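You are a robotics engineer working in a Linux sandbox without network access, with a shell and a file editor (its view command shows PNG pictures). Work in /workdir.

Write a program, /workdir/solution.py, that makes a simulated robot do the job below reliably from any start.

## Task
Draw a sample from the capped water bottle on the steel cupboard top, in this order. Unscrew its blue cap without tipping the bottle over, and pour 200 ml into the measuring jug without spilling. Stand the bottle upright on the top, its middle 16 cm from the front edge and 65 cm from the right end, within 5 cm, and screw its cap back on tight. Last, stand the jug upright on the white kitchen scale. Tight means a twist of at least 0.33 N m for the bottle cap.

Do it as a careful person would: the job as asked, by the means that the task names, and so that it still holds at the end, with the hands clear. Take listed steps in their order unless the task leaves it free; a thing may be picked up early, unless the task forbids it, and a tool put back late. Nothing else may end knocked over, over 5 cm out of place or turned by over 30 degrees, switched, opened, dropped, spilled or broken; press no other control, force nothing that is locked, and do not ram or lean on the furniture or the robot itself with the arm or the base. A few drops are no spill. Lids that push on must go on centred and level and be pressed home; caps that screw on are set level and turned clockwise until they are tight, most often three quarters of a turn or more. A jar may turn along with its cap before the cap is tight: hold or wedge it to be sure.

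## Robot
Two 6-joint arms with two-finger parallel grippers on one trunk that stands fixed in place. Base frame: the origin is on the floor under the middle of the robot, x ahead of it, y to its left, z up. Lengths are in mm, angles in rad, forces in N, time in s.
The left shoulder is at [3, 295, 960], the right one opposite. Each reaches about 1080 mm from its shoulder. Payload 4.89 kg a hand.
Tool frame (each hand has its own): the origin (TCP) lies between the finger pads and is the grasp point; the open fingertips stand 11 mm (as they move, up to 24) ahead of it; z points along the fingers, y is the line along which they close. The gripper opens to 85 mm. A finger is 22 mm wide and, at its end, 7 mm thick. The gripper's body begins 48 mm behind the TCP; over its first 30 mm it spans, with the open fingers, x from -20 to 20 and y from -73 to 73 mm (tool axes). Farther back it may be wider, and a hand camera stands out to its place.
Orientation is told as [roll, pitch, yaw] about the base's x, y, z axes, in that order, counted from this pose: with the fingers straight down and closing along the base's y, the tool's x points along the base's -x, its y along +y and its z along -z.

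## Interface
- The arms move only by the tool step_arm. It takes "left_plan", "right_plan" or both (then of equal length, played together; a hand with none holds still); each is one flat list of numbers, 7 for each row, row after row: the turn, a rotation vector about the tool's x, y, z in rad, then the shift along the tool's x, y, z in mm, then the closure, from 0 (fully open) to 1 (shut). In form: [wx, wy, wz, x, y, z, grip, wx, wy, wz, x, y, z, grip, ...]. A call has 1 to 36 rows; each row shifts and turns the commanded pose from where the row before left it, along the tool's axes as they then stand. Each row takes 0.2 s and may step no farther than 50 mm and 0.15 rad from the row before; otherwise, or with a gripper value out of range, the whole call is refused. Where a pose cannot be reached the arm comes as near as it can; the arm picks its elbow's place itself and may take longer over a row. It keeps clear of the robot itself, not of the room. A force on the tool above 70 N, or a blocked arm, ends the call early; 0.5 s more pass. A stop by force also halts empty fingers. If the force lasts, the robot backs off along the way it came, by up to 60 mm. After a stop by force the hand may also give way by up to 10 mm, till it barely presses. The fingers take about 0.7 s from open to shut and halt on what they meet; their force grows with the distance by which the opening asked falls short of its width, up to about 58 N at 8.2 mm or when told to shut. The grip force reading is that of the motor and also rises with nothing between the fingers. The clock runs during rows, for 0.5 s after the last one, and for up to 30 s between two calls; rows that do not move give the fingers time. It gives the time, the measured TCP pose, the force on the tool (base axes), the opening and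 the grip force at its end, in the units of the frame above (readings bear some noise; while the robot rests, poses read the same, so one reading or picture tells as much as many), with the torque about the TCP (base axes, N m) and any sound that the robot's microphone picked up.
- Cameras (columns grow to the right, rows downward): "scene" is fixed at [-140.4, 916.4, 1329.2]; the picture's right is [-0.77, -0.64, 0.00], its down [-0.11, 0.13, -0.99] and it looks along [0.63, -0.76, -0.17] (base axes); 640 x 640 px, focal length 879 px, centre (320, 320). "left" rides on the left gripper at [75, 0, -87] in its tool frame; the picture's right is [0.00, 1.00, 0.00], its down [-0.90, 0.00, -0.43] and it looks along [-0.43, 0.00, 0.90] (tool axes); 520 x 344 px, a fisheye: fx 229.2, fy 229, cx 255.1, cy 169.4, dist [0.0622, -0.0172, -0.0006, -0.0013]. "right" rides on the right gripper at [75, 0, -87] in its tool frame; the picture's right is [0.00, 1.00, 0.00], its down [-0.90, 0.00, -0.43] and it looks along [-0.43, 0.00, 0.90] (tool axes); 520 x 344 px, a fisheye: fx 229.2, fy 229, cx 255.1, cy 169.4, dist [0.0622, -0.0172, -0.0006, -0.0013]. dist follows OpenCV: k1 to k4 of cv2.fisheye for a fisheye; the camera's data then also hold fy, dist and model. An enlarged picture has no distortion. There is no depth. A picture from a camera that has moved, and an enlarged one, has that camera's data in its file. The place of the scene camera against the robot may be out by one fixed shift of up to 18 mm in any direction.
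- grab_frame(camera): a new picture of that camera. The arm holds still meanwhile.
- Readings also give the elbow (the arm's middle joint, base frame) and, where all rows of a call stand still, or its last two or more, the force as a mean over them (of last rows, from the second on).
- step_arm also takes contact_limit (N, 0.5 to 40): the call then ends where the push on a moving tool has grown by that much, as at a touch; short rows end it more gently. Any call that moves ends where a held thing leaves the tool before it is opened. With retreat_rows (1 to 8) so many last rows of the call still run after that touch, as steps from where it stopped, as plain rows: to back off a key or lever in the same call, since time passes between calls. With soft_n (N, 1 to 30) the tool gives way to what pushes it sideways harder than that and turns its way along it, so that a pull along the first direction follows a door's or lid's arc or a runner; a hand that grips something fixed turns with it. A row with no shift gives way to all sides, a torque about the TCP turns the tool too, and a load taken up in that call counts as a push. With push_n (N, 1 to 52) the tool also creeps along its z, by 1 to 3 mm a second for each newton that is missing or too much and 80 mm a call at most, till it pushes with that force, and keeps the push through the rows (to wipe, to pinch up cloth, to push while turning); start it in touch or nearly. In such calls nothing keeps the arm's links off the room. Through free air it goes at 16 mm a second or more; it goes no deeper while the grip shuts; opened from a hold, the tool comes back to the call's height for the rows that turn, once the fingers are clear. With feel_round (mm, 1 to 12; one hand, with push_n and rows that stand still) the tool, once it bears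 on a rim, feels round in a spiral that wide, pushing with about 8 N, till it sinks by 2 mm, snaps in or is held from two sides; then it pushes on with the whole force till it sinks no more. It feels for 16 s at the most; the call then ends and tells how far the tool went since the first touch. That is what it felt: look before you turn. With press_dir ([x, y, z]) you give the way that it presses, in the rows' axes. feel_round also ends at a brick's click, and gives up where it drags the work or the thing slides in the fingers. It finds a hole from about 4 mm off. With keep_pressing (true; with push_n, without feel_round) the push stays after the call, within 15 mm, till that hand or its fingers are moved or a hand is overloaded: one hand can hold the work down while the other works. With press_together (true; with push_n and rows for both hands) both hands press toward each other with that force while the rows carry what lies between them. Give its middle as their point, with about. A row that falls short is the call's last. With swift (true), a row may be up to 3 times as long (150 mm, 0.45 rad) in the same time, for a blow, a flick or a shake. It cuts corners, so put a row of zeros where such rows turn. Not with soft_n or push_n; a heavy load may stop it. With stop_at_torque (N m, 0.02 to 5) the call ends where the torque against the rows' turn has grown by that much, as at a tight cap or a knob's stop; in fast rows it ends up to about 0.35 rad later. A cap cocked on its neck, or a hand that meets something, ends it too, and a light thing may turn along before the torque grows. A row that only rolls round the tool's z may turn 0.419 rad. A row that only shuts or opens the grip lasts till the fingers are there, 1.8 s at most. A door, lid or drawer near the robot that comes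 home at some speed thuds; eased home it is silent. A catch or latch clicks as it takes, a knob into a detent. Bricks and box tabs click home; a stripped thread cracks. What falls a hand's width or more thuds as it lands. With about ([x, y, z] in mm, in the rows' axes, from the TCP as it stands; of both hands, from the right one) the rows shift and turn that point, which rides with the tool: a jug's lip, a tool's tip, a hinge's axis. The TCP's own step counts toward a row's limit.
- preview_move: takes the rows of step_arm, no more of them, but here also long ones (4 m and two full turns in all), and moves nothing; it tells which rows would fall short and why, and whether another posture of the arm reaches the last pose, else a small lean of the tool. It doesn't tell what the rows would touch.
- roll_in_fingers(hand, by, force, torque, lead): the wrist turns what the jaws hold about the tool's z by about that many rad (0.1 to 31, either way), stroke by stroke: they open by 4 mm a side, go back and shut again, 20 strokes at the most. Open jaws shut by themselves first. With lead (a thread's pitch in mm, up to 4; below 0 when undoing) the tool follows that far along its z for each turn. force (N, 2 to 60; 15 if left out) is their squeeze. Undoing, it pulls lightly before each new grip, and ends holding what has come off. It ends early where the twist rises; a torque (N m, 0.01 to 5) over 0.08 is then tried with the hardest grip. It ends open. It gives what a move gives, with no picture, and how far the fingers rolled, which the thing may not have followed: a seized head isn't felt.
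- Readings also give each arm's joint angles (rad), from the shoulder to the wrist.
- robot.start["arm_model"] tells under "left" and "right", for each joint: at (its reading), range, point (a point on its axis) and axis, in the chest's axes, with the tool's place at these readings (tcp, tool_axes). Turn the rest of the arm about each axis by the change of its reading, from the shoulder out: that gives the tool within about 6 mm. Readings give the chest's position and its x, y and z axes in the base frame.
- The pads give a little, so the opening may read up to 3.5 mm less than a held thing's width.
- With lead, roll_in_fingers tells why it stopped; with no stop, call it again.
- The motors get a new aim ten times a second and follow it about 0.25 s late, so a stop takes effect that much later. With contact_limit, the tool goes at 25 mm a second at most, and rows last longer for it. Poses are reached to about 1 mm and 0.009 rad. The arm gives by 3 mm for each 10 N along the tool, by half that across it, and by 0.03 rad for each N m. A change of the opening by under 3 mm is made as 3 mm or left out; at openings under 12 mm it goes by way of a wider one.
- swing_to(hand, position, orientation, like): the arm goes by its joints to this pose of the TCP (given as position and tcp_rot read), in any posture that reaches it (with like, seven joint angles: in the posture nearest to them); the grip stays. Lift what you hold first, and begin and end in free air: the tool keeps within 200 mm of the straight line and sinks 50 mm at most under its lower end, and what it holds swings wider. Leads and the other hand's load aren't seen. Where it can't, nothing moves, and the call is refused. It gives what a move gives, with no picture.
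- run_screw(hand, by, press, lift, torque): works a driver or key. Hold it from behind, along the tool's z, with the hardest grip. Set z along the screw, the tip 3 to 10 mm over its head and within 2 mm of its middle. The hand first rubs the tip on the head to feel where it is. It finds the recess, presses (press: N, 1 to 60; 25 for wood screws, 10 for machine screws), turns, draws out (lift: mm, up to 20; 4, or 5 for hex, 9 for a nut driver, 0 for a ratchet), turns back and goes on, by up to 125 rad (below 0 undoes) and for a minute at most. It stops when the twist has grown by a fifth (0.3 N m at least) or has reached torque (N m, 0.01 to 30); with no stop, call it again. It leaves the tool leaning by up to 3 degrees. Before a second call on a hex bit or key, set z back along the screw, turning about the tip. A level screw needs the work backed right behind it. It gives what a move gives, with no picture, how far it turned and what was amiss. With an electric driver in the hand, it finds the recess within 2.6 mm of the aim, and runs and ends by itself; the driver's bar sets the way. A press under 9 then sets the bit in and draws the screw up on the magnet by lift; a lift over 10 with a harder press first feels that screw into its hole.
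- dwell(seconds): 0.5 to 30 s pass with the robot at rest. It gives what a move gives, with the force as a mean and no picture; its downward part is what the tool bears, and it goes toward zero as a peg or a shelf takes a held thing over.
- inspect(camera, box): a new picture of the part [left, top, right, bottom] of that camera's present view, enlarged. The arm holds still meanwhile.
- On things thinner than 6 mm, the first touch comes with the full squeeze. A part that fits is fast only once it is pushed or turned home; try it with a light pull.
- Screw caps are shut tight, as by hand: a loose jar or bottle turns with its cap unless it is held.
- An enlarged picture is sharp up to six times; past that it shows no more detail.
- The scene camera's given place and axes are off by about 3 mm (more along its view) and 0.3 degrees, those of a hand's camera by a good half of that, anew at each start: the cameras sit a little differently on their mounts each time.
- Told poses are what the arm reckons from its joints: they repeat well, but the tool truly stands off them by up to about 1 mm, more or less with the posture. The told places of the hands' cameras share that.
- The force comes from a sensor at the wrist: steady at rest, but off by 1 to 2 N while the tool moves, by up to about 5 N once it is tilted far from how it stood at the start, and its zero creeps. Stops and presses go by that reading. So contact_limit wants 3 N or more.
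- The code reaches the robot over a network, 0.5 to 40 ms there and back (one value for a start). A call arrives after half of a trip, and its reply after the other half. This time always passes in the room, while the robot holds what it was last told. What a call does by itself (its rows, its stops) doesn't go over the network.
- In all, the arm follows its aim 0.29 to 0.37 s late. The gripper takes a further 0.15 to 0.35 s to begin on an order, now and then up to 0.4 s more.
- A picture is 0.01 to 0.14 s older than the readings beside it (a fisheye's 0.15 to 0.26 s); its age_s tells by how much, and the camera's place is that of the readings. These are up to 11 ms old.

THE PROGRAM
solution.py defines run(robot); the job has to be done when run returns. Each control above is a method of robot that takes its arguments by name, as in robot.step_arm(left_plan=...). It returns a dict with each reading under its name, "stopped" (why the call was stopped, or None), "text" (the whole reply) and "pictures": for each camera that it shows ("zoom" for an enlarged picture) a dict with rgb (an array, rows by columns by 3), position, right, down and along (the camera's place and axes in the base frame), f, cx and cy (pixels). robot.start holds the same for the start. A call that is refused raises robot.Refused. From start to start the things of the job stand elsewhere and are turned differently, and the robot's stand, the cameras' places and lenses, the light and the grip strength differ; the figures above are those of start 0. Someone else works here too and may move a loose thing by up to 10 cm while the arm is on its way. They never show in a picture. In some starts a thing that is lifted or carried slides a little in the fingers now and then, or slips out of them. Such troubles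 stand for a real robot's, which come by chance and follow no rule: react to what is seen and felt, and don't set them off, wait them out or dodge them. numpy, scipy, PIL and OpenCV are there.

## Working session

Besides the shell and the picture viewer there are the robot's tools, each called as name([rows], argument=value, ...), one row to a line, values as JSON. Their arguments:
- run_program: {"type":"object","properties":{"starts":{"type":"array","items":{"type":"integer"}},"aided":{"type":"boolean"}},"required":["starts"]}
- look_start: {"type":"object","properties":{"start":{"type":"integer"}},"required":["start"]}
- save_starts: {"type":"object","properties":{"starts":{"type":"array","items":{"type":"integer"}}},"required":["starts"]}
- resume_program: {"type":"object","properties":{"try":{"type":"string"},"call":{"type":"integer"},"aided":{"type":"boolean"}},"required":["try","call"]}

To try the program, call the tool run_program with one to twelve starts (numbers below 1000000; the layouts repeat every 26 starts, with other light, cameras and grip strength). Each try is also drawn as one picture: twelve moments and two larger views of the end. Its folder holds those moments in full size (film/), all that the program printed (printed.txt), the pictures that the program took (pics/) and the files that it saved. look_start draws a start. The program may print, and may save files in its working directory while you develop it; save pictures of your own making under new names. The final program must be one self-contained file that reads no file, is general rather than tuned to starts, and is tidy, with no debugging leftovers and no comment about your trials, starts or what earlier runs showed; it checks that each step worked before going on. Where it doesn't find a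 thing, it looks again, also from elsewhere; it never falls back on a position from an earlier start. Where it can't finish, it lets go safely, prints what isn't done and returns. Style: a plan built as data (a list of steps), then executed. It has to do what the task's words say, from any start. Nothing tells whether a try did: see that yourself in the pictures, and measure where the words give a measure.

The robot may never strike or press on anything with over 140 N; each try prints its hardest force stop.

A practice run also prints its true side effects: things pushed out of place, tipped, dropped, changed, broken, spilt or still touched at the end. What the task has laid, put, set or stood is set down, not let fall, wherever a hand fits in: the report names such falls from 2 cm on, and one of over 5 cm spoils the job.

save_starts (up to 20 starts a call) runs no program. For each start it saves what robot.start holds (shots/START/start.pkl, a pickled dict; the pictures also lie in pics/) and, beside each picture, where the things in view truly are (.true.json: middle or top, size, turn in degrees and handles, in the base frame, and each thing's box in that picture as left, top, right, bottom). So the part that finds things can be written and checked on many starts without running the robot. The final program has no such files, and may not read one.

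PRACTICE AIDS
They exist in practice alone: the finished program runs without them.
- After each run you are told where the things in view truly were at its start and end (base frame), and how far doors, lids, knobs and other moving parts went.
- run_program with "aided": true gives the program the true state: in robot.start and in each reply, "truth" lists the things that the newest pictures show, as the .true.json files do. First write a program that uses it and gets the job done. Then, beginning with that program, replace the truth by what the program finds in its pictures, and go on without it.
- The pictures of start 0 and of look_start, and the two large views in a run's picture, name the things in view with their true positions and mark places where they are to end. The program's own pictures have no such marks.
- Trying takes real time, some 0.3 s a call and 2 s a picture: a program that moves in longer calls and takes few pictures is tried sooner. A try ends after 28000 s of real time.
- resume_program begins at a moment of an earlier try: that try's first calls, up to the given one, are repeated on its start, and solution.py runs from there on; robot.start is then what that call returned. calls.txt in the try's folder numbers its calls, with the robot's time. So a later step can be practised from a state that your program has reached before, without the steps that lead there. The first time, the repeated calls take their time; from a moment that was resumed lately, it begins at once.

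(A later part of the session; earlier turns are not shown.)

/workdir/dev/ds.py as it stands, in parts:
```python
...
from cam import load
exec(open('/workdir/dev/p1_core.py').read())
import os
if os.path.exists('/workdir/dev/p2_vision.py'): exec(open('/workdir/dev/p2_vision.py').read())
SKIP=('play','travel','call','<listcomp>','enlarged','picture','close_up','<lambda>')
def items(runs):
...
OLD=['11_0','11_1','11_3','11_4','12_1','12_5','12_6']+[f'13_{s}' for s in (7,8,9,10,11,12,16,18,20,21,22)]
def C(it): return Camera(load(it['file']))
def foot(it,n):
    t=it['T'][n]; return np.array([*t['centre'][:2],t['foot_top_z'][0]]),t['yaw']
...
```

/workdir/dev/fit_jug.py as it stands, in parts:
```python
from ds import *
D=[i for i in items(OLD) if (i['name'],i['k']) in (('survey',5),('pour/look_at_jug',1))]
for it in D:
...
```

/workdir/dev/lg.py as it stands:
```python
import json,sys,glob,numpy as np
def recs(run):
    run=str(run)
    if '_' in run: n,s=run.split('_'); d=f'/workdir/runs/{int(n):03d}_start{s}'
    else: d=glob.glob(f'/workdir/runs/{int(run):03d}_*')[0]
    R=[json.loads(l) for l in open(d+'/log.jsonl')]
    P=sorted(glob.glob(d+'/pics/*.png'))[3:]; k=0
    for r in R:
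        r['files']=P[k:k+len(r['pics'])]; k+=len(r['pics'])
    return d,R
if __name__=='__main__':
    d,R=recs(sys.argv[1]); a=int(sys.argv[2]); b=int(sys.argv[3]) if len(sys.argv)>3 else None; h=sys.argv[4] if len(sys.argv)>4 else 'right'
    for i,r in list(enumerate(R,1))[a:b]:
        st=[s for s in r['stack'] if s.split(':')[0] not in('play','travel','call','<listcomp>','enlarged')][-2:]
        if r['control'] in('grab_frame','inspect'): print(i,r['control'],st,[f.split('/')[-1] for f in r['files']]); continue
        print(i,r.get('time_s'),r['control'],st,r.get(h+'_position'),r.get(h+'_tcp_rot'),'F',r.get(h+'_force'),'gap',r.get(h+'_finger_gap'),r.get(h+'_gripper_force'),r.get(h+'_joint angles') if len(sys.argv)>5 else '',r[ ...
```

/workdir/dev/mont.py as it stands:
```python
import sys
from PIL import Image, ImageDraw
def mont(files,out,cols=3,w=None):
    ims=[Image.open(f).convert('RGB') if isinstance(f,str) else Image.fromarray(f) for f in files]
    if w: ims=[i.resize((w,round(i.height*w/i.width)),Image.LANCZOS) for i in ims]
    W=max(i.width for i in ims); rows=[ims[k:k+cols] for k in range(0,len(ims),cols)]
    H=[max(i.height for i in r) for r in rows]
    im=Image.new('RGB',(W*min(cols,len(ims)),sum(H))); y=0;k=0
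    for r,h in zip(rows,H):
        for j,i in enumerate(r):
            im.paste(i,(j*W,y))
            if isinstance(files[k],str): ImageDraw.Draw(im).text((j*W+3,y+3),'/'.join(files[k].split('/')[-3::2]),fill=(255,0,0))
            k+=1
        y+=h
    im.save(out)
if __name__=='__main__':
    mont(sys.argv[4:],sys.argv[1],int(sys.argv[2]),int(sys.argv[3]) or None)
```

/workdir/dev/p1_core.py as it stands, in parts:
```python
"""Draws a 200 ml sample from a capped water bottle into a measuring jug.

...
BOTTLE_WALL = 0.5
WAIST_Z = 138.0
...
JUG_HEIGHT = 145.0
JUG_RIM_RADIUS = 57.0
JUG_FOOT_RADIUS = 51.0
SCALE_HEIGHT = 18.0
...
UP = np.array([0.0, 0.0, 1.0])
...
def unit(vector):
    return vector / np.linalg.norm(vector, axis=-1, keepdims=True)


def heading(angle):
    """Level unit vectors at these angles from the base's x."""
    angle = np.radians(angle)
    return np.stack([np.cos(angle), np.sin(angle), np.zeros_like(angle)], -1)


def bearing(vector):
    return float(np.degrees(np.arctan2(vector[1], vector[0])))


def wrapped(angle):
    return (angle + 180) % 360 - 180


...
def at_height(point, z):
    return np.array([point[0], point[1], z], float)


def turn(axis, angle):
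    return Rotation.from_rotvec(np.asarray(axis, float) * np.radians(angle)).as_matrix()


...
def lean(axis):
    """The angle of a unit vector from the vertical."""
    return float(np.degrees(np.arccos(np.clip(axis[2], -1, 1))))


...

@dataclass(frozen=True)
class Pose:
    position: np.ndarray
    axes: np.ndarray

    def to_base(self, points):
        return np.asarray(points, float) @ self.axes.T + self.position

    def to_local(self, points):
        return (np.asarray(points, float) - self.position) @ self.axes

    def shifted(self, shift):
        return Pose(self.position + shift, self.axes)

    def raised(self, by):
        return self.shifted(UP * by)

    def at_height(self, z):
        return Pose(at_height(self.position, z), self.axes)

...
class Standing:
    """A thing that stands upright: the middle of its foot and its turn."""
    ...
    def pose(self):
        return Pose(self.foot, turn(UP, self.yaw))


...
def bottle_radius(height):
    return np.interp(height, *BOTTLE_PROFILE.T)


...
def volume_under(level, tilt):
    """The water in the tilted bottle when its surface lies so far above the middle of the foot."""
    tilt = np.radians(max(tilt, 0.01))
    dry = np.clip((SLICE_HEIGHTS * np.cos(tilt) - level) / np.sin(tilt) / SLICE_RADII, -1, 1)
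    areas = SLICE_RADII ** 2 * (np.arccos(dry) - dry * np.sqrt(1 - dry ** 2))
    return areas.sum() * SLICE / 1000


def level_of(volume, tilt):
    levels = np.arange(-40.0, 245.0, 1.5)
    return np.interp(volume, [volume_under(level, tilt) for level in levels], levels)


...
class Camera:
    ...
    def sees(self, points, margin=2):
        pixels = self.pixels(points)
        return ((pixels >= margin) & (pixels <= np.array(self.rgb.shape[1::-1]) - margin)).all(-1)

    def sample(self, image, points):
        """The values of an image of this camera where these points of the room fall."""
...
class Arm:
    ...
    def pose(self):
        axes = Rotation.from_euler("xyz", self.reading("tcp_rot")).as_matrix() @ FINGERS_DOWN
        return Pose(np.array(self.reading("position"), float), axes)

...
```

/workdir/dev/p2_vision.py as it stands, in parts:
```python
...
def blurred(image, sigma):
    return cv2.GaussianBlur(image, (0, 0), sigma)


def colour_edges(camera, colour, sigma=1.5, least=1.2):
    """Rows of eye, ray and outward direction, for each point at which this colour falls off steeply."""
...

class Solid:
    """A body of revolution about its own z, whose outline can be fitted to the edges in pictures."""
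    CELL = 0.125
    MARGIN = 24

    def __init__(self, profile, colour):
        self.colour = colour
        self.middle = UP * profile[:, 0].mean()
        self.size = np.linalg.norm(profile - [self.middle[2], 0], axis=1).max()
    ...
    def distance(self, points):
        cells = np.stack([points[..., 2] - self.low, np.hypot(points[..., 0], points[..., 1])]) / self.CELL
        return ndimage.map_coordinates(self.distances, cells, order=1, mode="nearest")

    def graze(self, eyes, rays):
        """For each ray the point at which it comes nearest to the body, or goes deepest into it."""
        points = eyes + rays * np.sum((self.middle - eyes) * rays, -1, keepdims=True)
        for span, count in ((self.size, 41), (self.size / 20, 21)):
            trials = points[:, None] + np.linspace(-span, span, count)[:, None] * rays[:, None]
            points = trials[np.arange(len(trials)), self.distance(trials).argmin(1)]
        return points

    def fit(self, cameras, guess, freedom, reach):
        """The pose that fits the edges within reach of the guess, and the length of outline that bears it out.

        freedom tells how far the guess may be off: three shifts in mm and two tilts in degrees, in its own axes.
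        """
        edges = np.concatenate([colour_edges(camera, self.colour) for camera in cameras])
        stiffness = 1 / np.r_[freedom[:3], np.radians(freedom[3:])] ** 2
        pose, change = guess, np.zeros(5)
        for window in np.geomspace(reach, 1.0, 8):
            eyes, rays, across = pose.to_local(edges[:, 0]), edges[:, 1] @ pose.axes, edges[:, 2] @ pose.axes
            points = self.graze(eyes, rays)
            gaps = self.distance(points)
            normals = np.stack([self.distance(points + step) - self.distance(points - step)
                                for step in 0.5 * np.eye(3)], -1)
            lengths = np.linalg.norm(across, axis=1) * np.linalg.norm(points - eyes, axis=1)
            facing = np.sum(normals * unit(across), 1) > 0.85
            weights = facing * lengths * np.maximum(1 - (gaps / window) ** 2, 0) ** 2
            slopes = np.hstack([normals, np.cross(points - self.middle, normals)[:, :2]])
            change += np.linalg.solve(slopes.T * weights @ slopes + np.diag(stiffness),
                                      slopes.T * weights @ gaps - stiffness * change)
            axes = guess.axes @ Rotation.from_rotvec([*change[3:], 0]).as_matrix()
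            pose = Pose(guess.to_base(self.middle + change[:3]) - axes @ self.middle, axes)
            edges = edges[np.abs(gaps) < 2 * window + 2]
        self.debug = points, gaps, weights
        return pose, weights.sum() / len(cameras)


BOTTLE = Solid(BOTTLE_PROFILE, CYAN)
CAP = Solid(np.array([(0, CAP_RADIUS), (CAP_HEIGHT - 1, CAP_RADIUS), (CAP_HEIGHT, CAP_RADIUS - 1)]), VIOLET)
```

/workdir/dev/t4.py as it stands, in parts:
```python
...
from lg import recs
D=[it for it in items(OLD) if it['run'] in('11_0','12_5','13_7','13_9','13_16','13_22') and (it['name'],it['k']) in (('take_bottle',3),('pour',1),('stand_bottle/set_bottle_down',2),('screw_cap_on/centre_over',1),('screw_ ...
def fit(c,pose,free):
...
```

View /tmp/a.png

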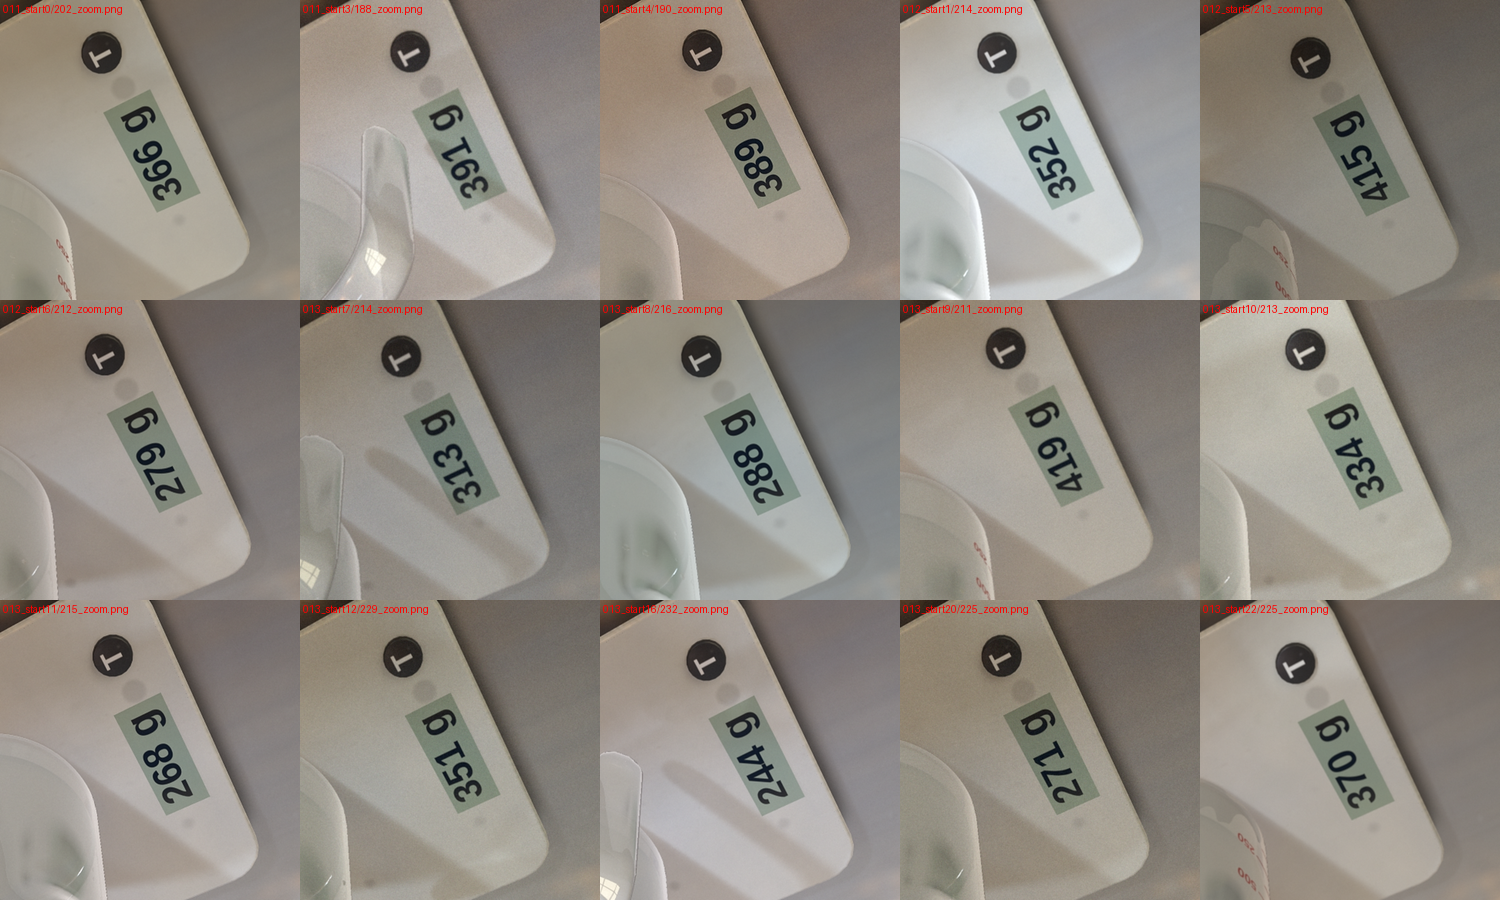

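```bash
cd /workdir/dev; python - <<'E'
s=open('p2_vision.py').read()
a=s.index('    def fit(self'); b=s.index('BOTTLE = Solid')
s=s[:a]+'''    def fit(self, cameras, guess, freedom, reach):
        """The pose that fits the edges within reach of the guess, with the length of outline that bears it out.

        freedom tells how far the guess may be off, in its own axes: three shifts in mm, two tilts in degrees
        and the share by which the body may be squeezed along its y.
        """
        edges = np.concatenate([colour_edges(camera, self.colour) for camera in cameras])
        stiffness = 1 / (np.array(freedom) * [1, 1, 1, np.pi / 180, np.pi / 180, 1] + 1e-6) ** 2
        body, change = guess, np.zeros(6)
        for window in np.geomspace(reach, 1.0, 8):
            eyes, rays = body.to_local(edges[:, 0]), unit(edges[:, 1] @ body.axes / body.scale)
            across = edges[:, 2] @ body.axes * body.scale
            points = self.graze(eyes, rays)
            gaps = self.distance(points)
            normals = np.stack([self.distance(points + step) - self.distance(points - step)
                                for step in 0.5 * np.eye(3)], -1)
            lengths = np.linalg.norm(across, axis=1) * np.linalg.norm(points - eyes, axis=1)
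            facing = np.sum(normals * unit(across), 1) > 0.85
            weights = facing * lengths * np.maximum(1 - (gaps / window) ** 2, 0) ** 2
            slopes = np.column_stack([normals, np.cross(points - self.middle, normals)[:, :2],
                                      normals[:, 1] * points[:, 1]])
            change += np.linalg.solve(slopes.T * weights @ slopes + np.diag(stiffness),
                                      slopes.T * weights @ gaps - stiffness * change)
            axes = guess.axes @ Rotation.from_rotvec([*change[3:5], 0]).as_matrix()
            middle = guess.to_base(self.middle) + guess.axes @ change[:3]
            body = Body(middle - axes @ self.middle, axes, guess.squeeze + change[5])
            edges = edges[np.abs(gaps) < 2 * window + 2]
        self.debug = points, gaps, weights
        return body, weights.sum() / len(cameras)


'''+s[b:]
s=s.replace('''class Solid:''','''@dataclass(frozen=True)
class Body(Pose):
    """The pose of a thing's foot, for a thing that a grip may have squeezed along its y."""
    squeeze: float = 1.0

    @property
    def scale(self):
        return np.array([1, self.squeeze, 1])

    def to_base(self, points):
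        return super().to_base(points * self.scale)

    def to_local(self, points):
        return super().to_local(points) / self.scale


class Solid:''')
s+='''

def water_line_strength(camera, bottle, levels):
    """How sharply the picture changes across each of these levels, on both the near and the far wall."""
    heights, angles = np.meshgrid(np.arange(70, 211, 0.25), np.arange(1.0, 360, 2))
    facing = bearing(bottle.to_local(camera.pose.position))
    wall = (bottle_radius(heights) - BOTTLE_WALL)[..., None] * heading(facing + angles) + heights[..., None] * UP
    colours = camera.sample(blurred(camera.rgb, 0.7), bottle.to_base(wall))
    sectors = (angles // 12).astype(int)
    level = (wall * bottle.scale if SQ else wall) @ bottle.axes[2]
    cells = np.clip(np.round((level - levels[0]) / (levels[1] - levels[0])), 0, len(levels) - 1).astype(int)
    sums = np.zeros((30, len(levels), 4))
    np.add.at(sums, (sectors, cells), np.concatenate([colours, np.ones_like(colours[..., :1])], -1))
    sums = ndimage.gaussian_filter1d(sums, 1.5, axis=1)
    means = sums[..., :3] / np.maximum(sums[..., 3:], 1e-6)
    filled = ndimage.minimum_filter1d(sums[..., 3] > 0.3, 7, axis=1)
    steps = np.abs(np.gradient(means.sum(-1), axis=1)) * filled
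    steps = np.minimum(steps / (np.median(steps[filled]) + 1e-6), 8)
    near, far = np.r_[0:5, 25:30], np.r_[9:21]
    return np.sqrt(steps[near].mean(0) * steps[far].mean(0))
SQ=True
'''
open('p2_vision.py','w').write(s)
E
cat > t5.py <<'E'
from ds import *
import matplotlib; matplotlib.use('Agg'); import matplotlib.pyplot as plt
G=dict(zip('11_0 11_3 11_4 12_1 12_5 12_6 13_7 13_8 13_9 13_10 13_11 13_12 13_16 13_20 13_22'.split(),[366,391,389,352,415,279,313,288,419,334,268,351,244,271,370]))
D=items(list(G)); fig,ax=plt.subplots(5,3,figsize=(18,12)); L=np.arange(100,210,.25)
for run,a in zip(G,ax.flat):
    out=[]
    for it in D:
        if it['run']==run and it['name']=='take_bottle' and it['k']<3:
            f,y=foot(it,'capped water bottle'); c=C(it)
            b,n=BOTTLE.fit([c],Body(f,np.eye(3)),[5,5,3,.3,.3,0],4)
            s=water_line_strength(c,b,L); a.plot(L,s); lv=L[s.argmax()]; out+=[(b.position-f).round(1),round(n),lv,round(volume_under(lv,0))]
    print(run,G[run],*out,G[run]-out[-1]); a.set_title(run)
plt.tight_layout(); plt.savefig('/tmp/a.png',dpi=80)
E
python t5.py
```

```text
Traceback (most recent call last):
  File "/workdir/dev/t5.py", line 2, in <module>
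    import matplotlib; matplotlib.use('Agg'); import matplotlib.pyplot as plt
    ^^^^^^^^^^^^^^^^^
ModuleNotFoundError: No module named 'matplotlib'
```

```bash
cd /workdir/dev; cat >> ds.py <<'E'
def plot(curves,title='',w=600,h=200,ymax=None):
    im=np.full((h,w,3),255,np.uint8); cols=[(255,0,0),(0,140,0),(0,0,255),(200,120,0),(150,0,150),(0,150,150),(0,0,0)]
    x0=min(c[0].min() for c in curves); x1=max(c[0].max() for c in curves); ymax=ymax or max(c[1].max() for c in curves)
    for (x,y),col in zip(curves,cols*3):
        cv2.polylines(im,[np.c_[(x-x0)/(x1-x0)*w,h-12-y/ymax*(h-25)].astype(np.int32)],False,col,1,cv2.LINE_AA)
    for x in np.linspace(x0,x1,12): cv2.putText(im,f'{x:.0f}',(int((x-x0)/(x1-x0)*w),h-1),0,.35,(0,0,0))
    cv2.putText(im,f'{title} {ymax:.1f}',(3,12),0,.45,(0,0,0)); return im
G=dict(zip('11_0 11_3 11_4 12_1 12_5 12_6 13_7 13_8 13_9 13_10 13_11 13_12 13_16 13_20 13_22'.split(),[366,391,389,352,415,279,313,288,419,334,268,351,244,271,370]))
E
cat > t5.py <<'E'
from ds import *
D=items(list(G)); L=np.arange(100,210,.25); ims=[]
for run in G:
    out=[];cs=[]
    for it in D:
        if it['run']==run and it['name']=='take_bottle' and it['k']<3:
            f,y=foot(it,'capped water bottle'); c=C(it)
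            b,n=BOTTLE.fit([c],Body(f,np.eye(3)),[5,5,3,.3,.3,0],4)
            s=water_line_strength(c,b,L); cs.append((L,s)); lv=L[s.argmax()]; out+=[(b.position-f).round(1),round(n),lv,round(volume_under(lv,0))]
    print(run,G[run],*out,G[run]-out[-1]); ims.append(plot(cs,run))
mont(ims,'/tmp/a.png',3)
E
python t5.py
```

```text
11_0 366 [-0.6  3.2  1.1] 327 180.25 500 [-1.1  3.3  2.3] 347 179.25 497 -131
11_3 391 [-1.7 -0.6  1.8] 287 195.25 539 [-1.9 -0.1  2.5] 349 194.75 538 -147
11_4 389 [-2.3 -0.5  2. ] 317 185.5 515 [-2.3 -1.   2.5] 321 185.25 515 -126
12_1 352 [-0.   0.8 -1.7] 321 181.75 504 [-1.1  0.7  0.2] 320 101.0 298 54
12_5 415 [0.2 0.8 0.4] 311 197.5 544 [0.1 0.9 1.4] 367 196.25 541 -126
12_6 279 [-2.3  2.4  0.5] 360 101.0 298 [-2.4  2.2  1.3] 355 101.0 298 -19
13_7 313 [ 1.6 -2.4  1. ] 343 161.0 443 [ 0.8 -2.8  1.7] 347 101.0 298 15
13_8 288 [-1.   0.9 -1.1] 369 157.5 433 [-1.4  0.9 -0.1] 367 101.0 298 -10
13_9 419 [-1.5 -2.1  1.7] 304 197.0 543 [-3.  -1.2  3.9] 342 195.25 539 -120
13_10 334 [ 0.1 -2.4 -0.6] 310 169.5 467 [-0.8 -1.7  0.6] 351 169.0 466 -132
13_11 268 [-1.2  1.4  0.2] 370 101.0 298 [-1.7  1.   1.3] 372 101.0 298 -30
13_12 351 [ 0.9 -0.  -0.5] 329 174.0 481 [-0.1  0.1 -0.1] 344 173.5 479 -128
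13_16 244 [-0.5 -0.1 -2.8] 340 101.0 298 [-1.2  0.3 -1.6] 376 101.0 298 -54
13_20 271 [-1.6  0.6 -0. ] 311 101.0 298 [-2.1  0.9  0.9] 356 101.0 298 -27
13_22 370 [-2.1  2.  -2.3] 297 186.0 517 [-2.9  2.1 -1. ] 323 184.75 513 -143
```

View /tmp/a.png

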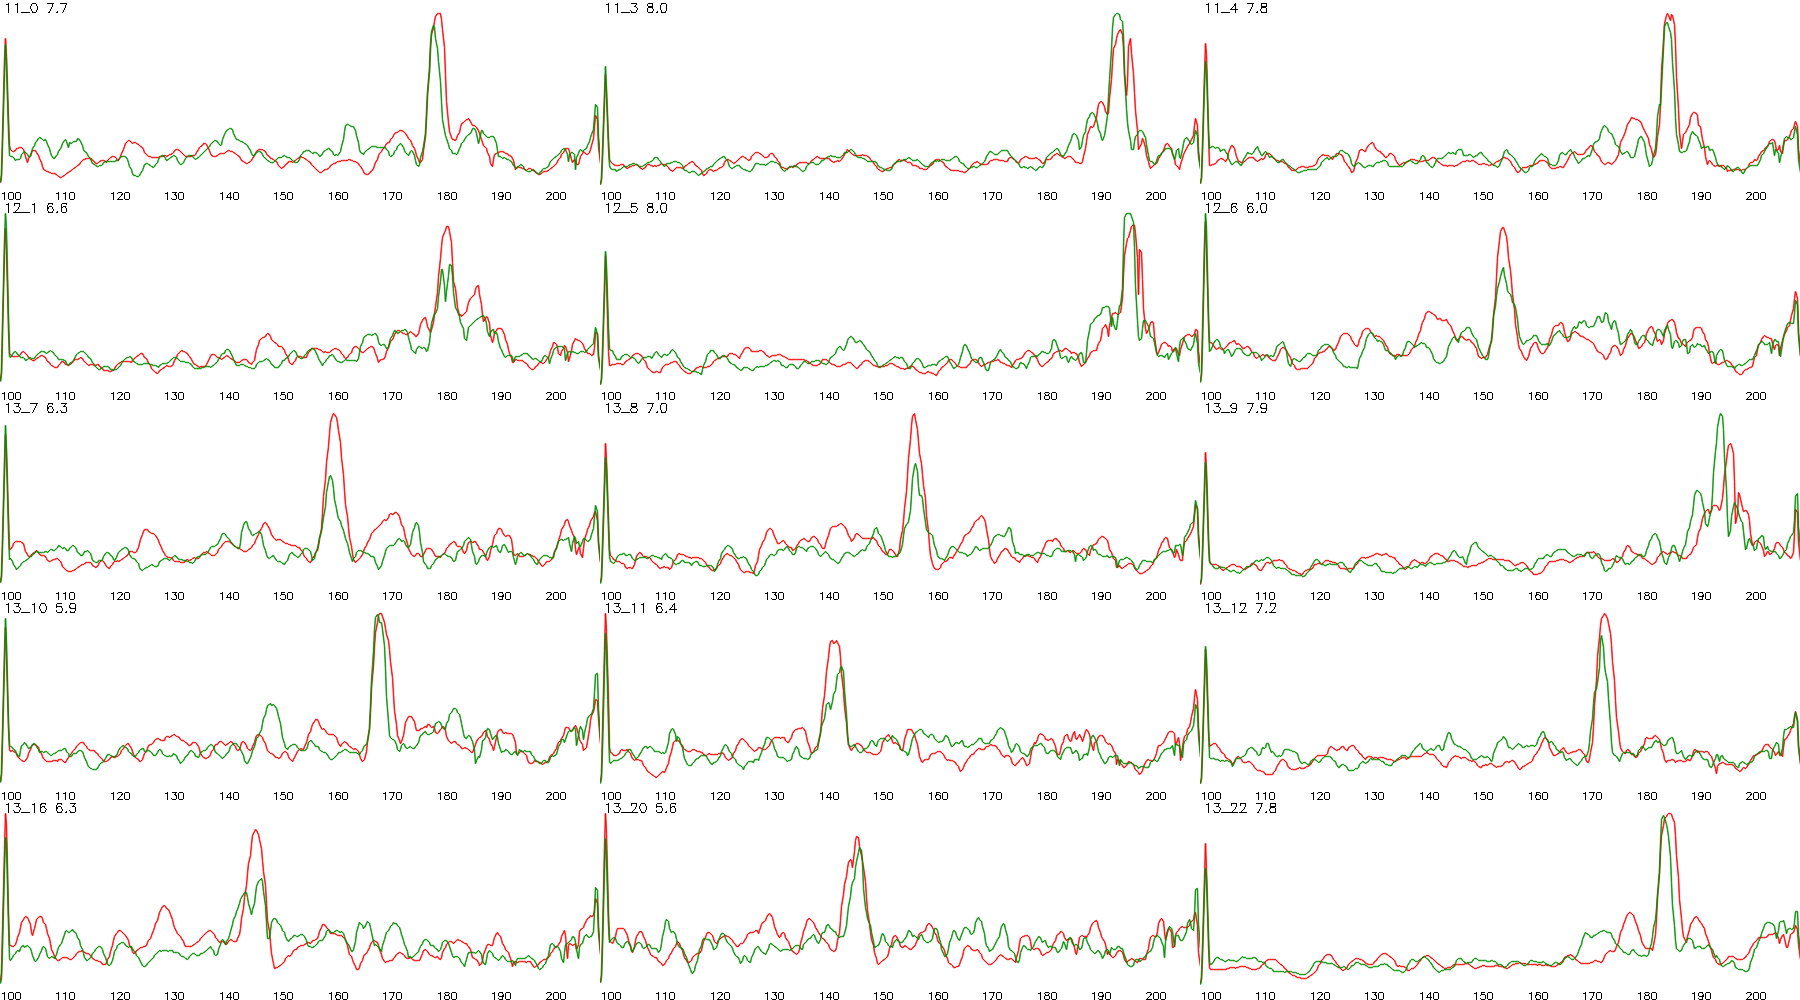

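```bash
cd /workdir/dev; python - <<'E'
s=open('p2_vision.py').read()
s=s.replace("np.arange(70, 211, 0.25)","np.arange(30, 211, 0.25)")
s=s.replace("    sums = ndimage.gaussian_filter1d(sums, 1.5, axis=1)","    sums[:, [0, -1]] = 0\n    sums = ndimage.gaussian_filter1d(sums, 1.5, axis=1)")
open('p2_vision.py','w').write(s)
E
cat > t6.py <<'E'
from ds import *
import ds
D=items(list(G)); ims=[]
PL=np.array([[0,0,1.],[0,-1,0],[1,0,0]])  # bottle axes in tool: z along tool x, y along -tool y, x along tool z
for run in G:
    out=[];cs=[]; holds=[]
    for it in D:
        if it['run']!=run: continue
        key=(it['name'],it['k'])
        if key in (('take_bottle',1),('take_bottle',2),('let_go_of_bottle',1)):
            f,y=foot(it,'capped water bottle'); c=C(it)
            b,n=BOTTLE.fit([c],Body(f,np.eye(3)),[5,5,3,.3,.3,0],4)
            L=np.arange(50,210,.25); s=water_line_strength(c,b,L); v=volume_under(L[s.argmax()],0)
            out.append(f'S {v:.0f}')
        if it['name']=='pour' and it['k']>=3:
            c=C(it); t=it['left']
            b,n=BOTTLE.fit([c],Body(t.to_base([-WAIST_Z,0,0]),t.axes@PL,.89),[4,2,4,2,2,.05],6)
            tilt=lean(b.axes[:,2]); vs=np.arange(150,570,2.); L=np.arange(level_of(150,tilt)-3,level_of(565,tilt)+3,.25)
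            holds.append([*t.to_local(b.to_base([0,0,WAIST_Z])),*(b.axes[:,2]@t.axes)[1:]*57.3,b.squeeze,n])
            r=[]
            for sq in (True,False):
                ds.SQ=sq; s=water_line_strength(c,b,L); r.append((volume_under(L[s.argmax()],tilt),s.max()))
                if sq and tilt<80: cs.append((np.array([volume_under(l,tilt) for l in L]),s))
            out.append(f'{tilt:.1f}:{r[0][0]:.0f}/{r[1][0]:.0f}')
    print(run,G[run],' '.join(out)); print('      ',np.mean(holds,0).round(2),np.std(holds,0).round(2)); ims.append(plot(cs,run))
mont(ims,'/tmp/a.png',3)
E
python t6.py
```

```text
11_0 366 S 500 S 497 2.9:501/501 24.6:498/499 44.9:500/499 66.0:502/501 81.6:406/398 84.2:345/345 86.1:307/298 74.8:319/297 59.5:307/307 S 298
       [  1.07  -1.99  -0.72  -0.27  -2.56   0.89 191.63] [6.200e-01 4.300e-01 2.100e-01 1.600e-01 1.900e-01 1.000e-02 1.679e+01]
11_3 391 S 539 S 538 1.0:537/537 24.0:537/538 44.4:540/538 66.0:415/492 81.2:420/423 83.9:353/347 85.0:326/317 74.3:313/301 59.1:330/321 S 320
       [ -3.41   0.8   -0.34  -0.69   0.39   0.83 164.12] [0.3  0.24 0.99 0.14 0.51 0.01 8.34]
11_4 389 S 515 S 515 1.0:518/518 25.2:514/517 44.9:511/517 66.3:514/515 82.0:408/399 84.5:343/334 85.8:309/297 74.9:312/292 59.8:304/301 S 289
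       [2.2200e+00 3.2000e-01 1.5200e+00 4.0000e-02 2.5000e-01 8.7000e-01
 2.0683e+02] [0.46 0.24 0.7  0.12 0.41 0.01 5.78]
12_1 352 S 505 S 506 0.5:505/505 25.1:502/504 45.0:502/501 58.0:506/505 81.2:409/420 83.4:364/370 84.7:331/322 77.3:342/326 69.2:340/327 59.2:335/323 S 321
       [  1.07  -1.94   0.57  -0.59   0.62   0.86 174.53] [3.400e-01 5.400e-01 5.200e-01 3.900e-01 7.900e-01 1.000e-02 1.104e+01]
12_5 415 S 544 S 541 1.4:543/543 24.7:545/544 44.8:542/547 57.9:519/523 81.7:398/401 84.5:340/331 85.5:312/303 77.9:310/285 69.9:315/305 59.7:310/302 S 293
       [-7.4000e-01 -2.9000e-01  2.1000e+00 -1.7000e-01  3.9000e-01  8.9000e-01
  2.0219e+02] [0.4  0.56 0.53 0.13 0.56 0.01 4.79]
12_6 279 S 428 S 428 0.7:433/433 25.2:431/431 45.6:429/430 58.0:435/431 81.8:407/404 84.4:346/337 85.3:321/318 77.9:332/321 69.5:333/323 59.7:325/319 S 315
       [ 1.250e+00 -4.900e-01 -1.820e+00 -1.500e-01  1.000e-01  8.800e-01
  1.863e+02] [2.00e-01 2.50e-01 3.80e-01 3.40e-01 5.90e-01 1.00e-02 1.61e+01]
13_7 313 S 443 S 441 1.4:449/449 25.0:447/446 45.2:443/445 58.1:449/448 81.6:409/398 84.5:349/334 86.0:301/291 78.4:304/295 69.7:281/292 59.4:306/300 S 294
       [ 2.7300e+00 -1.0300e+00  1.5100e+00 -8.0000e-02  1.0000e+00  8.8000e-01
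  1.9127e+02] [1.500e-01 4.200e-01 6.500e-01 3.000e-01 8.200e-01 1.000e-02 1.054e+01]
13_8 288 S 433 S 434 1.4:438/438 25.3:436/436 45.2:436/437 58.5:438/436 81.5:411/402 84.4:343/334 85.3:317/308 77.7:322/298 69.5:302/318 59.4:318/315 S 558
       [ 8.3000e-01 -2.7000e-01 -8.0000e-01 -1.0000e-01  5.6000e-01  8.7000e-01
  1.7642e+02] [0.59 0.55 0.8  0.46 0.61 0.01 9.72]
13_9 419 S 543 S 539 1.5:540/540 25.2:543/540 45.1:537/541 57.8:515/521 81.8:404/398 84.3:349/340 85.8:306/294 78.2:401/278 69.9:309/281 59.7:302/283 S 519
       [ 3.9300e+00  1.0900e+00  7.9000e-01 -4.0000e-02  1.0400e+00  8.4000e-01
  1.8946e+02] [0.52 0.41 0.81 0.17 0.35 0.01 7.67]
13_10 334 S 467 S 466 0.8:469/469 25.3:467/468 45.4:476/470 58.4:468/472 81.6:403/397 84.3:349/342 85.8:309/300 77.8:310/403 69.9:311/305 59.9:309/304 S 293
       [ 2.0700e+00  6.7000e-01 -3.3000e-01  8.0000e-02  5.4000e-01  8.8000e-01
  1.8231e+02] [ 0.41  0.5   0.66  0.29  0.56  0.02 10.79]
13_11 268 S 397 S 401 1.1:399/398 25.0:398/401 44.9:386/401 58.2:405/401 81.4:411/400 84.3:349/336 85.7:312/300 77.9:409/283 69.7:314/300 60.0:314/299 S 291
       [-1.220e+00 -1.100e-01  6.200e-01 -2.100e-01  6.200e-01  8.200e-01
  1.773e+02] [0.56 0.31 0.63 0.08 0.28 0.01 8.22]
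13_12 351 S 481 S 479 1.3:484/484 24.9:481/482 45.4:483/482 58.1:480/479 81.6:398/398 84.6:337/328 86.0:301/291 78.1:305/278 70.3:274/287 59.8:302/298 S 234
       [ 1.390e+00 -1.200e+00 -6.000e-02  6.000e-02  4.000e-01  8.800e-01
  1.869e+02] [0.21 0.54 0.83 0.32 0.88 0.01 8.1 ]
13_16 244 S 407 S 410 1.8:405/406 24.3:408/407 44.3:410/408 57.1:402/411 80.8:478/492 83.4:471/495 84.5:490/507 77.2:357/341 68.9:336/324 59.1:330/330 S 236
       [ -0.7    1.46   1.88  -0.54   2.36   0.9  203.5 ] [0.75 0.19 1.24 0.05 0.69 0.01 5.11]
13_20 271 S 407 S 408 1.1:406/406 24.7:408/408 44.6:410/408 57.5:411/405 81.3:407/402 84.4:340/334 85.4:318/308 78.0:321/305 69.7:312/312 59.8:305/305 S 303
       [  1.11  -1.     1.41  -0.34   0.5    0.9  210.66] [0.31 0.26 0.79 0.11 0.39 0.01 5.07]
13_22 370 S 517 S 513 0.7:518/518 24.9:514/516 45.2:513/513 58.2:517/518 82.1:394/394 84.9:332/323 85.6:315/306 78.1:407/308 70.0:291/318 59.9:324/316 S 313
       [-9.0000e-01 -1.2100e+00 -1.3200e+00  2.0000e-02  5.9000e-01  8.8000e-01
  2.0392e+02] [0.51 0.49 0.45 0.14 0.63 0.01 9.38]
```

View /tmp/a.png

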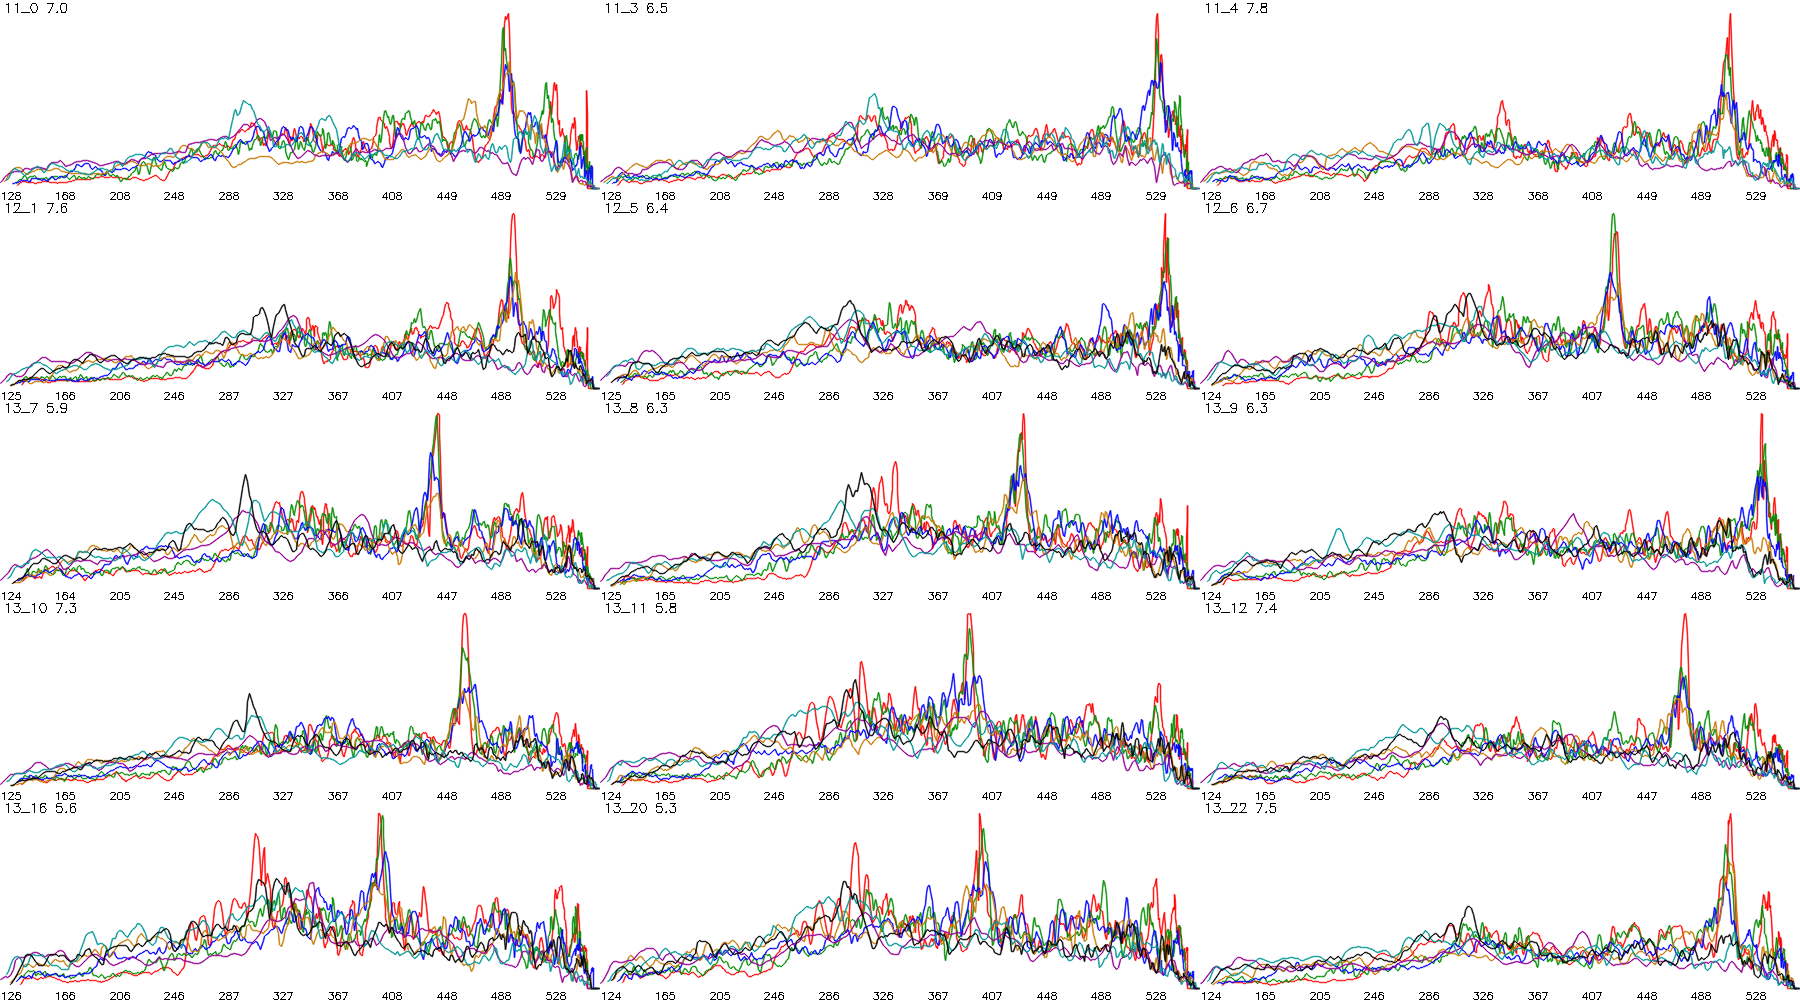

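```bash
cd /workdir/dev; python - <<'E'
s=open('p1_core.py').read()
s=s.replace("JUG_RIM_RADIUS = 57.0","JUG_RIM_RADIUS = 58.3").replace("JUG_FOOT_RADIUS = 51.0","JUG_FOOT_RADIUS = 48.0")
open('p1_core.py','w').write(s)
s=open('p2_vision.py').read()
s+='''

# ------------------------------------------------ seeing: level, flat outlines

def bright_line(inside, on, outside):
    return np.clip((on - (inside + outside) / 2 - np.abs(inside - outside) / 4) / 0.04, -0.5, 1)


def any_step(inside, on, outside):
    return np.minimum(np.maximum(np.abs(inside - on), np.abs(outside - on)) / 0.15, 1)


def darker_outside(inside, on, outside):
    return np.clip((inside - outside) / 0.6, -1, 1)


class Outline:
    """A level curve, told counter-clockwise in a thing's own axes, and how a picture changes across it."""
    WAYS = 24

    def __init__(self, points, response, width, colour=(1 / 3, 1 / 3, 1 / 3)):
        self.points = points
        self.outward = unit(np.cross(np.gradient(points, axis=0), UP))
        self.response = response
        self.width = width
        self.colour = np.array(colour, np.float32)

    def image(self, camera, place):
        pixels_per_mm = camera.focal[0] / np.linalg.norm(place - camera.pose.position)
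        return np.log(blurred(camera.rgb @ self.colour, max(0.6, 0.25 * self.width * pixels_per_mm)) + 10)

    def strength(self, views, pose):
        """How well the curve shows at this pose, from 0 to 1."""
        points = pose.to_base(self.points + np.array([-1, 0, 1])[:, None, None] * self.width * self.outward)
        return np.mean([self.response(*camera.sample(image, points)) * camera.sees(points[1])
                        for camera, image in views])

    def search(self, views, middle, half, yaws):
        """The best of all places within half of the middle, at each of these turns."""
        cell = self.width / 2
        margin = int(np.linalg.norm(self.points[:, :2], axis=1).max() / cell) + 2
        count = 2 * int(half / cell) + 1
        ticks = (np.arange(count + 2 * margin) - margin - count // 2) * cell
        grid = middle + np.stack(np.meshgrid(ticks, ticks, self.points[0, 2], indexing="ij"), -1)[:, :, 0]
        maps = np.zeros((self.WAYS, *grid.shape[:2]), np.float32)
        for camera, image in views:
            flat, seen = camera.sample(image, grid), camera.sees(grid)
            for way, (x, y, _) in enumerate(heading(np.arange(self.WAYS) * 360 / self.WAYS) * 2):
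                inside, outside = (cv2.warpAffine(flat, np.array([[1, 0, sign * y], [0, 1, sign * x]]),
                                                  flat.shape[::-1], borderMode=cv2.BORDER_REPLICATE) for sign in (1, -1))
                maps[way] += self.response(inside, flat, outside) * seen
        found = []
        for yaw in yaws:
            cells = np.round(self.points @ turn(UP, yaw).T / cell).astype(int) + margin
            ways = [round((bearing(outward) + yaw) * self.WAYS / 360) % self.WAYS for outward in self.outward]
            votes = sum(maps[way, x:x + count, y:y + count] for way, (x, y, _) in zip(ways, cells))
            x, y = np.unravel_index(votes.argmax(), votes.shape)
            found.append((votes.max(), Standing(at_height(grid[margin + x, margin + y], middle[2]), yaw)))
        return max(found, key=lambda entry: entry[0])[1]

    def find(self, cameras, middle, half, yaws):
        """Where the thing stands on the level of the middle, and how well its outline shows there."""
        views = [(camera, self.image(camera, middle)) for camera in cameras]
        rough = self.search(views, middle, half, yaws)

        def standing(change):
            return Standing(rough.foot + [change[0], change[1], 0], wrapped(rough.yaw + change[2]))
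        simplex = np.vstack([np.zeros(3), np.diag([self.width / 2, self.width / 2, (yaws[1] - yaws[0]) / 2])])
        best = optimize.minimize(lambda change: -self.strength(views, standing(change).pose), np.zeros(3),
                                 method="Nelder-Mead", options={"initial_simplex": simplex, "xatol": 0.1})
        return standing(best.x), -best.fun


def jug_rim():
    angles = np.arange(-180.0, 180, 5)
    radii = JUG_RIM_RADIUS + 11 * np.exp(-((180 - np.abs(angles)) / 20) ** 2)
    return radii[:, None] * heading(angles) + UP * JUG_HEIGHT


def scale_edge():
    angles = np.radians(np.arange(0.0, 360, 5))
    radii = (np.abs(np.cos(angles) / (SCALE_WIDTH / 2)) ** 16 + np.abs(np.sin(angles) / (SCALE_LENGTH / 2)) ** 16) ** (-1 / 16)
    return radii[:, None] * heading(np.degrees(angles)) + UP * SCALE_HEIGHT


def top_corner():
    return np.array([(0, y, 0) for y in np.linspace(500, 10, 25)] + [(x, 0, 0) for x in np.linspace(10, 170, 25)])

SCALE_WIDTH=170; SCALE_LENGTH=220
JUG_RIM = Outline(jug_rim(), bright_line, 3.0)
SCALE_EDGE = Outline(scale_edge(), any_step, 4.0)
TOP_CORNER = Outline(top_corner(), darker_outside, 8.0, colour=(0, 0, 1))
'''
open('p2_vision.py','w').write(s)
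E
cat > t7.py <<'E'
from ds import *
import time
D=items(OLD); WA=np.array([830.,0,900])
def jt(it):
    f,y=foot(it,'measuring jug'); return f-15*heading(y),y
for run in OLD:
    I=[i for i in D if i['run']==run]; g=lambda n,k:[i for i in I if (i['name'],i['k'])==(n,k)]
    s=run+' '; t=time.time()
    for its,half in [(g('survey',2)+g('survey',3),300),(g('survey',3),300),(g('survey',5),130),(g('pour/look_at_jug',1),130),(g('pour/look_at_jug',2),130),(g('take_jug/look_at_jug',2),130),(g('stand_jug_on_scale/look_at_jug',1),130)]:
        if not its: continue
        f,y=jt(its[-1]); j,q=JUG_RIM.find([C(i) for i in its],WA if half>200 else at_height(f+[20,30,0],900),half,range(0,360,10))
        s+='|%5.1f %5.1f %4.0f %.2f'%(*(j.foot-f)[:2],wrapped(j.yaw-y),q)
    print(s,round(time.time()-t,1))
E
python t7.py
```

```text
11_0 | -3.7  -0.3   68 0.27|-244.8 -130.6   19 0.29|  0.3  -0.8    3 0.69|  0.6   0.1   -1 0.59| -2.0  -1.2    0 0.68| -2.2  -0.8   -3 0.65 0.7
11_1 | -2.7   0.1   -0 0.84| -2.2   1.0    1 0.84| -2.0  -1.5   -1 0.99 0.4
11_3 | -0.1   3.7   -1 0.64| -0.1   3.8   -0 0.61|  2.7   4.0   -1 0.93|  0.4   3.3   -1 0.94| -0.9   2.7    0 0.96| -0.7   2.8   -1 0.93 0.6
11_4 |  1.3   1.1   -1 0.73|  1.0   1.1   -0 0.78|  2.1   1.2   -1 0.77|  1.1   0.2    0 0.99|  1.7   1.2    1 0.98|  1.3   0.6    0 0.97 0.7
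12_1 | -2.7   0.1   -0 0.84| -2.2   1.0    1 0.84| -2.0  -1.5   -1 0.99| -2.7  -0.8    1 0.95| -3.2  -0.9    0 0.90| -3.1  -1.5   40 0.57| -3.7  -0.2    1 0.71 0.7
12_5 |  1.6   6.1   -4 0.42| -1.4   5.2    3 0.84|  1.3   3.6    2 0.99|  1.7   5.1    2 0.95|  0.3   4.8   -1 1.00|  0.6   4.6    0 0.94| -1.1   3.6   49 0.59 0.7
12_6 |  0.6   0.7    0 0.73| -0.3   0.3   -0 0.84| -0.9  -0.6    0 1.00| -1.1  -2.4    2 0.98| -1.4  -2.1   -0 0.98| -0.7  -1.7    1 0.97|  0.6  -0.4   -0 0.88 0.8
13_7 | -0.1   3.2   -0 0.84| -0.2   3.1   -1 0.88|  0.4   1.9   -1 0.84|  1.1   3.8   -0 0.94| -0.4   2.3   -0 0.96|  0.4   2.6  -85 0.59|  1.6   4.8   -0 0.61 0.9
13_8 |  0.5   3.4    2 0.66| -0.1   2.3    0 0.77|  0.7   1.7   -1 0.95|  1.1   3.6   -0 0.95|  0.4   2.8    1 0.97|  0.4   2.5  127 0.66|  0.5   2.9    3 0.68 0.8
13_9 | -3.9  -0.4   -0 0.93| -3.9   0.1   -1 0.93| -4.7  -1.1    1 1.00| -3.7  -0.7    1 0.98| -4.6  -2.2    0 0.98| -5.0  -1.8    0 0.89| -5.7   0.9    1 0.85 0.8
13_10 | -0.5   2.6   -1 0.66| -0.9   2.7   26 0.54| -0.1   2.3   -0 0.89| -1.4   1.9   -2 0.96| -1.3   0.8    0 0.97| -1.6   1.0   -1 0.98| -2.1   1.7    0 0.88 0.8
13_11 | -2.4   2.7    0 0.71| -1.9   2.8   19 0.69| -0.8   4.0   -1 0.99| -3.1   2.1    0 0.95| -2.8   2.2    1 0.92| -3.3   1.7  100 0.56| -3.8   2.7  100 0.64 0.8
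13_12 | -1.2   3.3   -1 0.66| -1.9   2.4   -1 0.85| -0.7  -0.6   -1 0.89| -1.7   2.3   -1 1.00| -2.1   1.3   -0 1.00| -2.1   1.1    0 1.00| -3.2   1.1    0 0.94 0.8
13_16 |-369.9 138.1   64 0.18|-228.8 -87.0  125 0.27|  1.6   0.7   -2 0.89| -1.4   2.9    1 0.76| -2.7  -0.1   -0 0.88| -3.3  -0.3  -93 0.66| -1.5   3.1  -40 0.48 0.8
13_18 |  0.3  -1.7   -1 0.74| -0.6  -2.2    1 0.70|  0.5  -1.4   -0 0.85|  0.7  -1.1    1 0.99 0.6
13_20 | -3.9  -0.6  -25 0.41| -3.3  -0.8  -25 0.49|  1.6  -1.6    2 0.78|  1.1   0.9    1 0.76| -2.2  -1.4    4 0.76| -3.4  -1.8   94 0.53| -1.0  -3.1   -6 0.43 0.8
13_21 |  1.5   0.5    2 0.59|  1.6  -0.2   -2 0.75|  3.8  -0.1   -1 0.96 0.6
13_22 | -1.6   1.5   -0 0.96| -1.8   1.5   -0 0.97| -0.7   1.1    1 0.89| -0.9   2.0    1 0.99| -1.3   1.3    2 1.00| -1.7   1.0   14 0.83| -8.2  -9.2  -37 0.63 0.8
```

```bash
cd /workdir/dev; python - <<'E'
from ds import *
D=items(['11_0','13_16','13_20','13_22'])
F=[]
for key in (('survey',3),('survey',5),('take_jug/look_at_jug',2),('stand_jug_on_scale/look_at_jug',1)):
    for run in ['11_0','13_16','13_20','13_22']:
        I=[i for i in D if (i['name'],i['k'])==key and i['run']==run]
        F.append(I[0]['file'] if I else np.zeros((520,520,3),np.uint8))
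mont(F,'/tmp/a.png',4,420)
E
```

```text
(no output)
```

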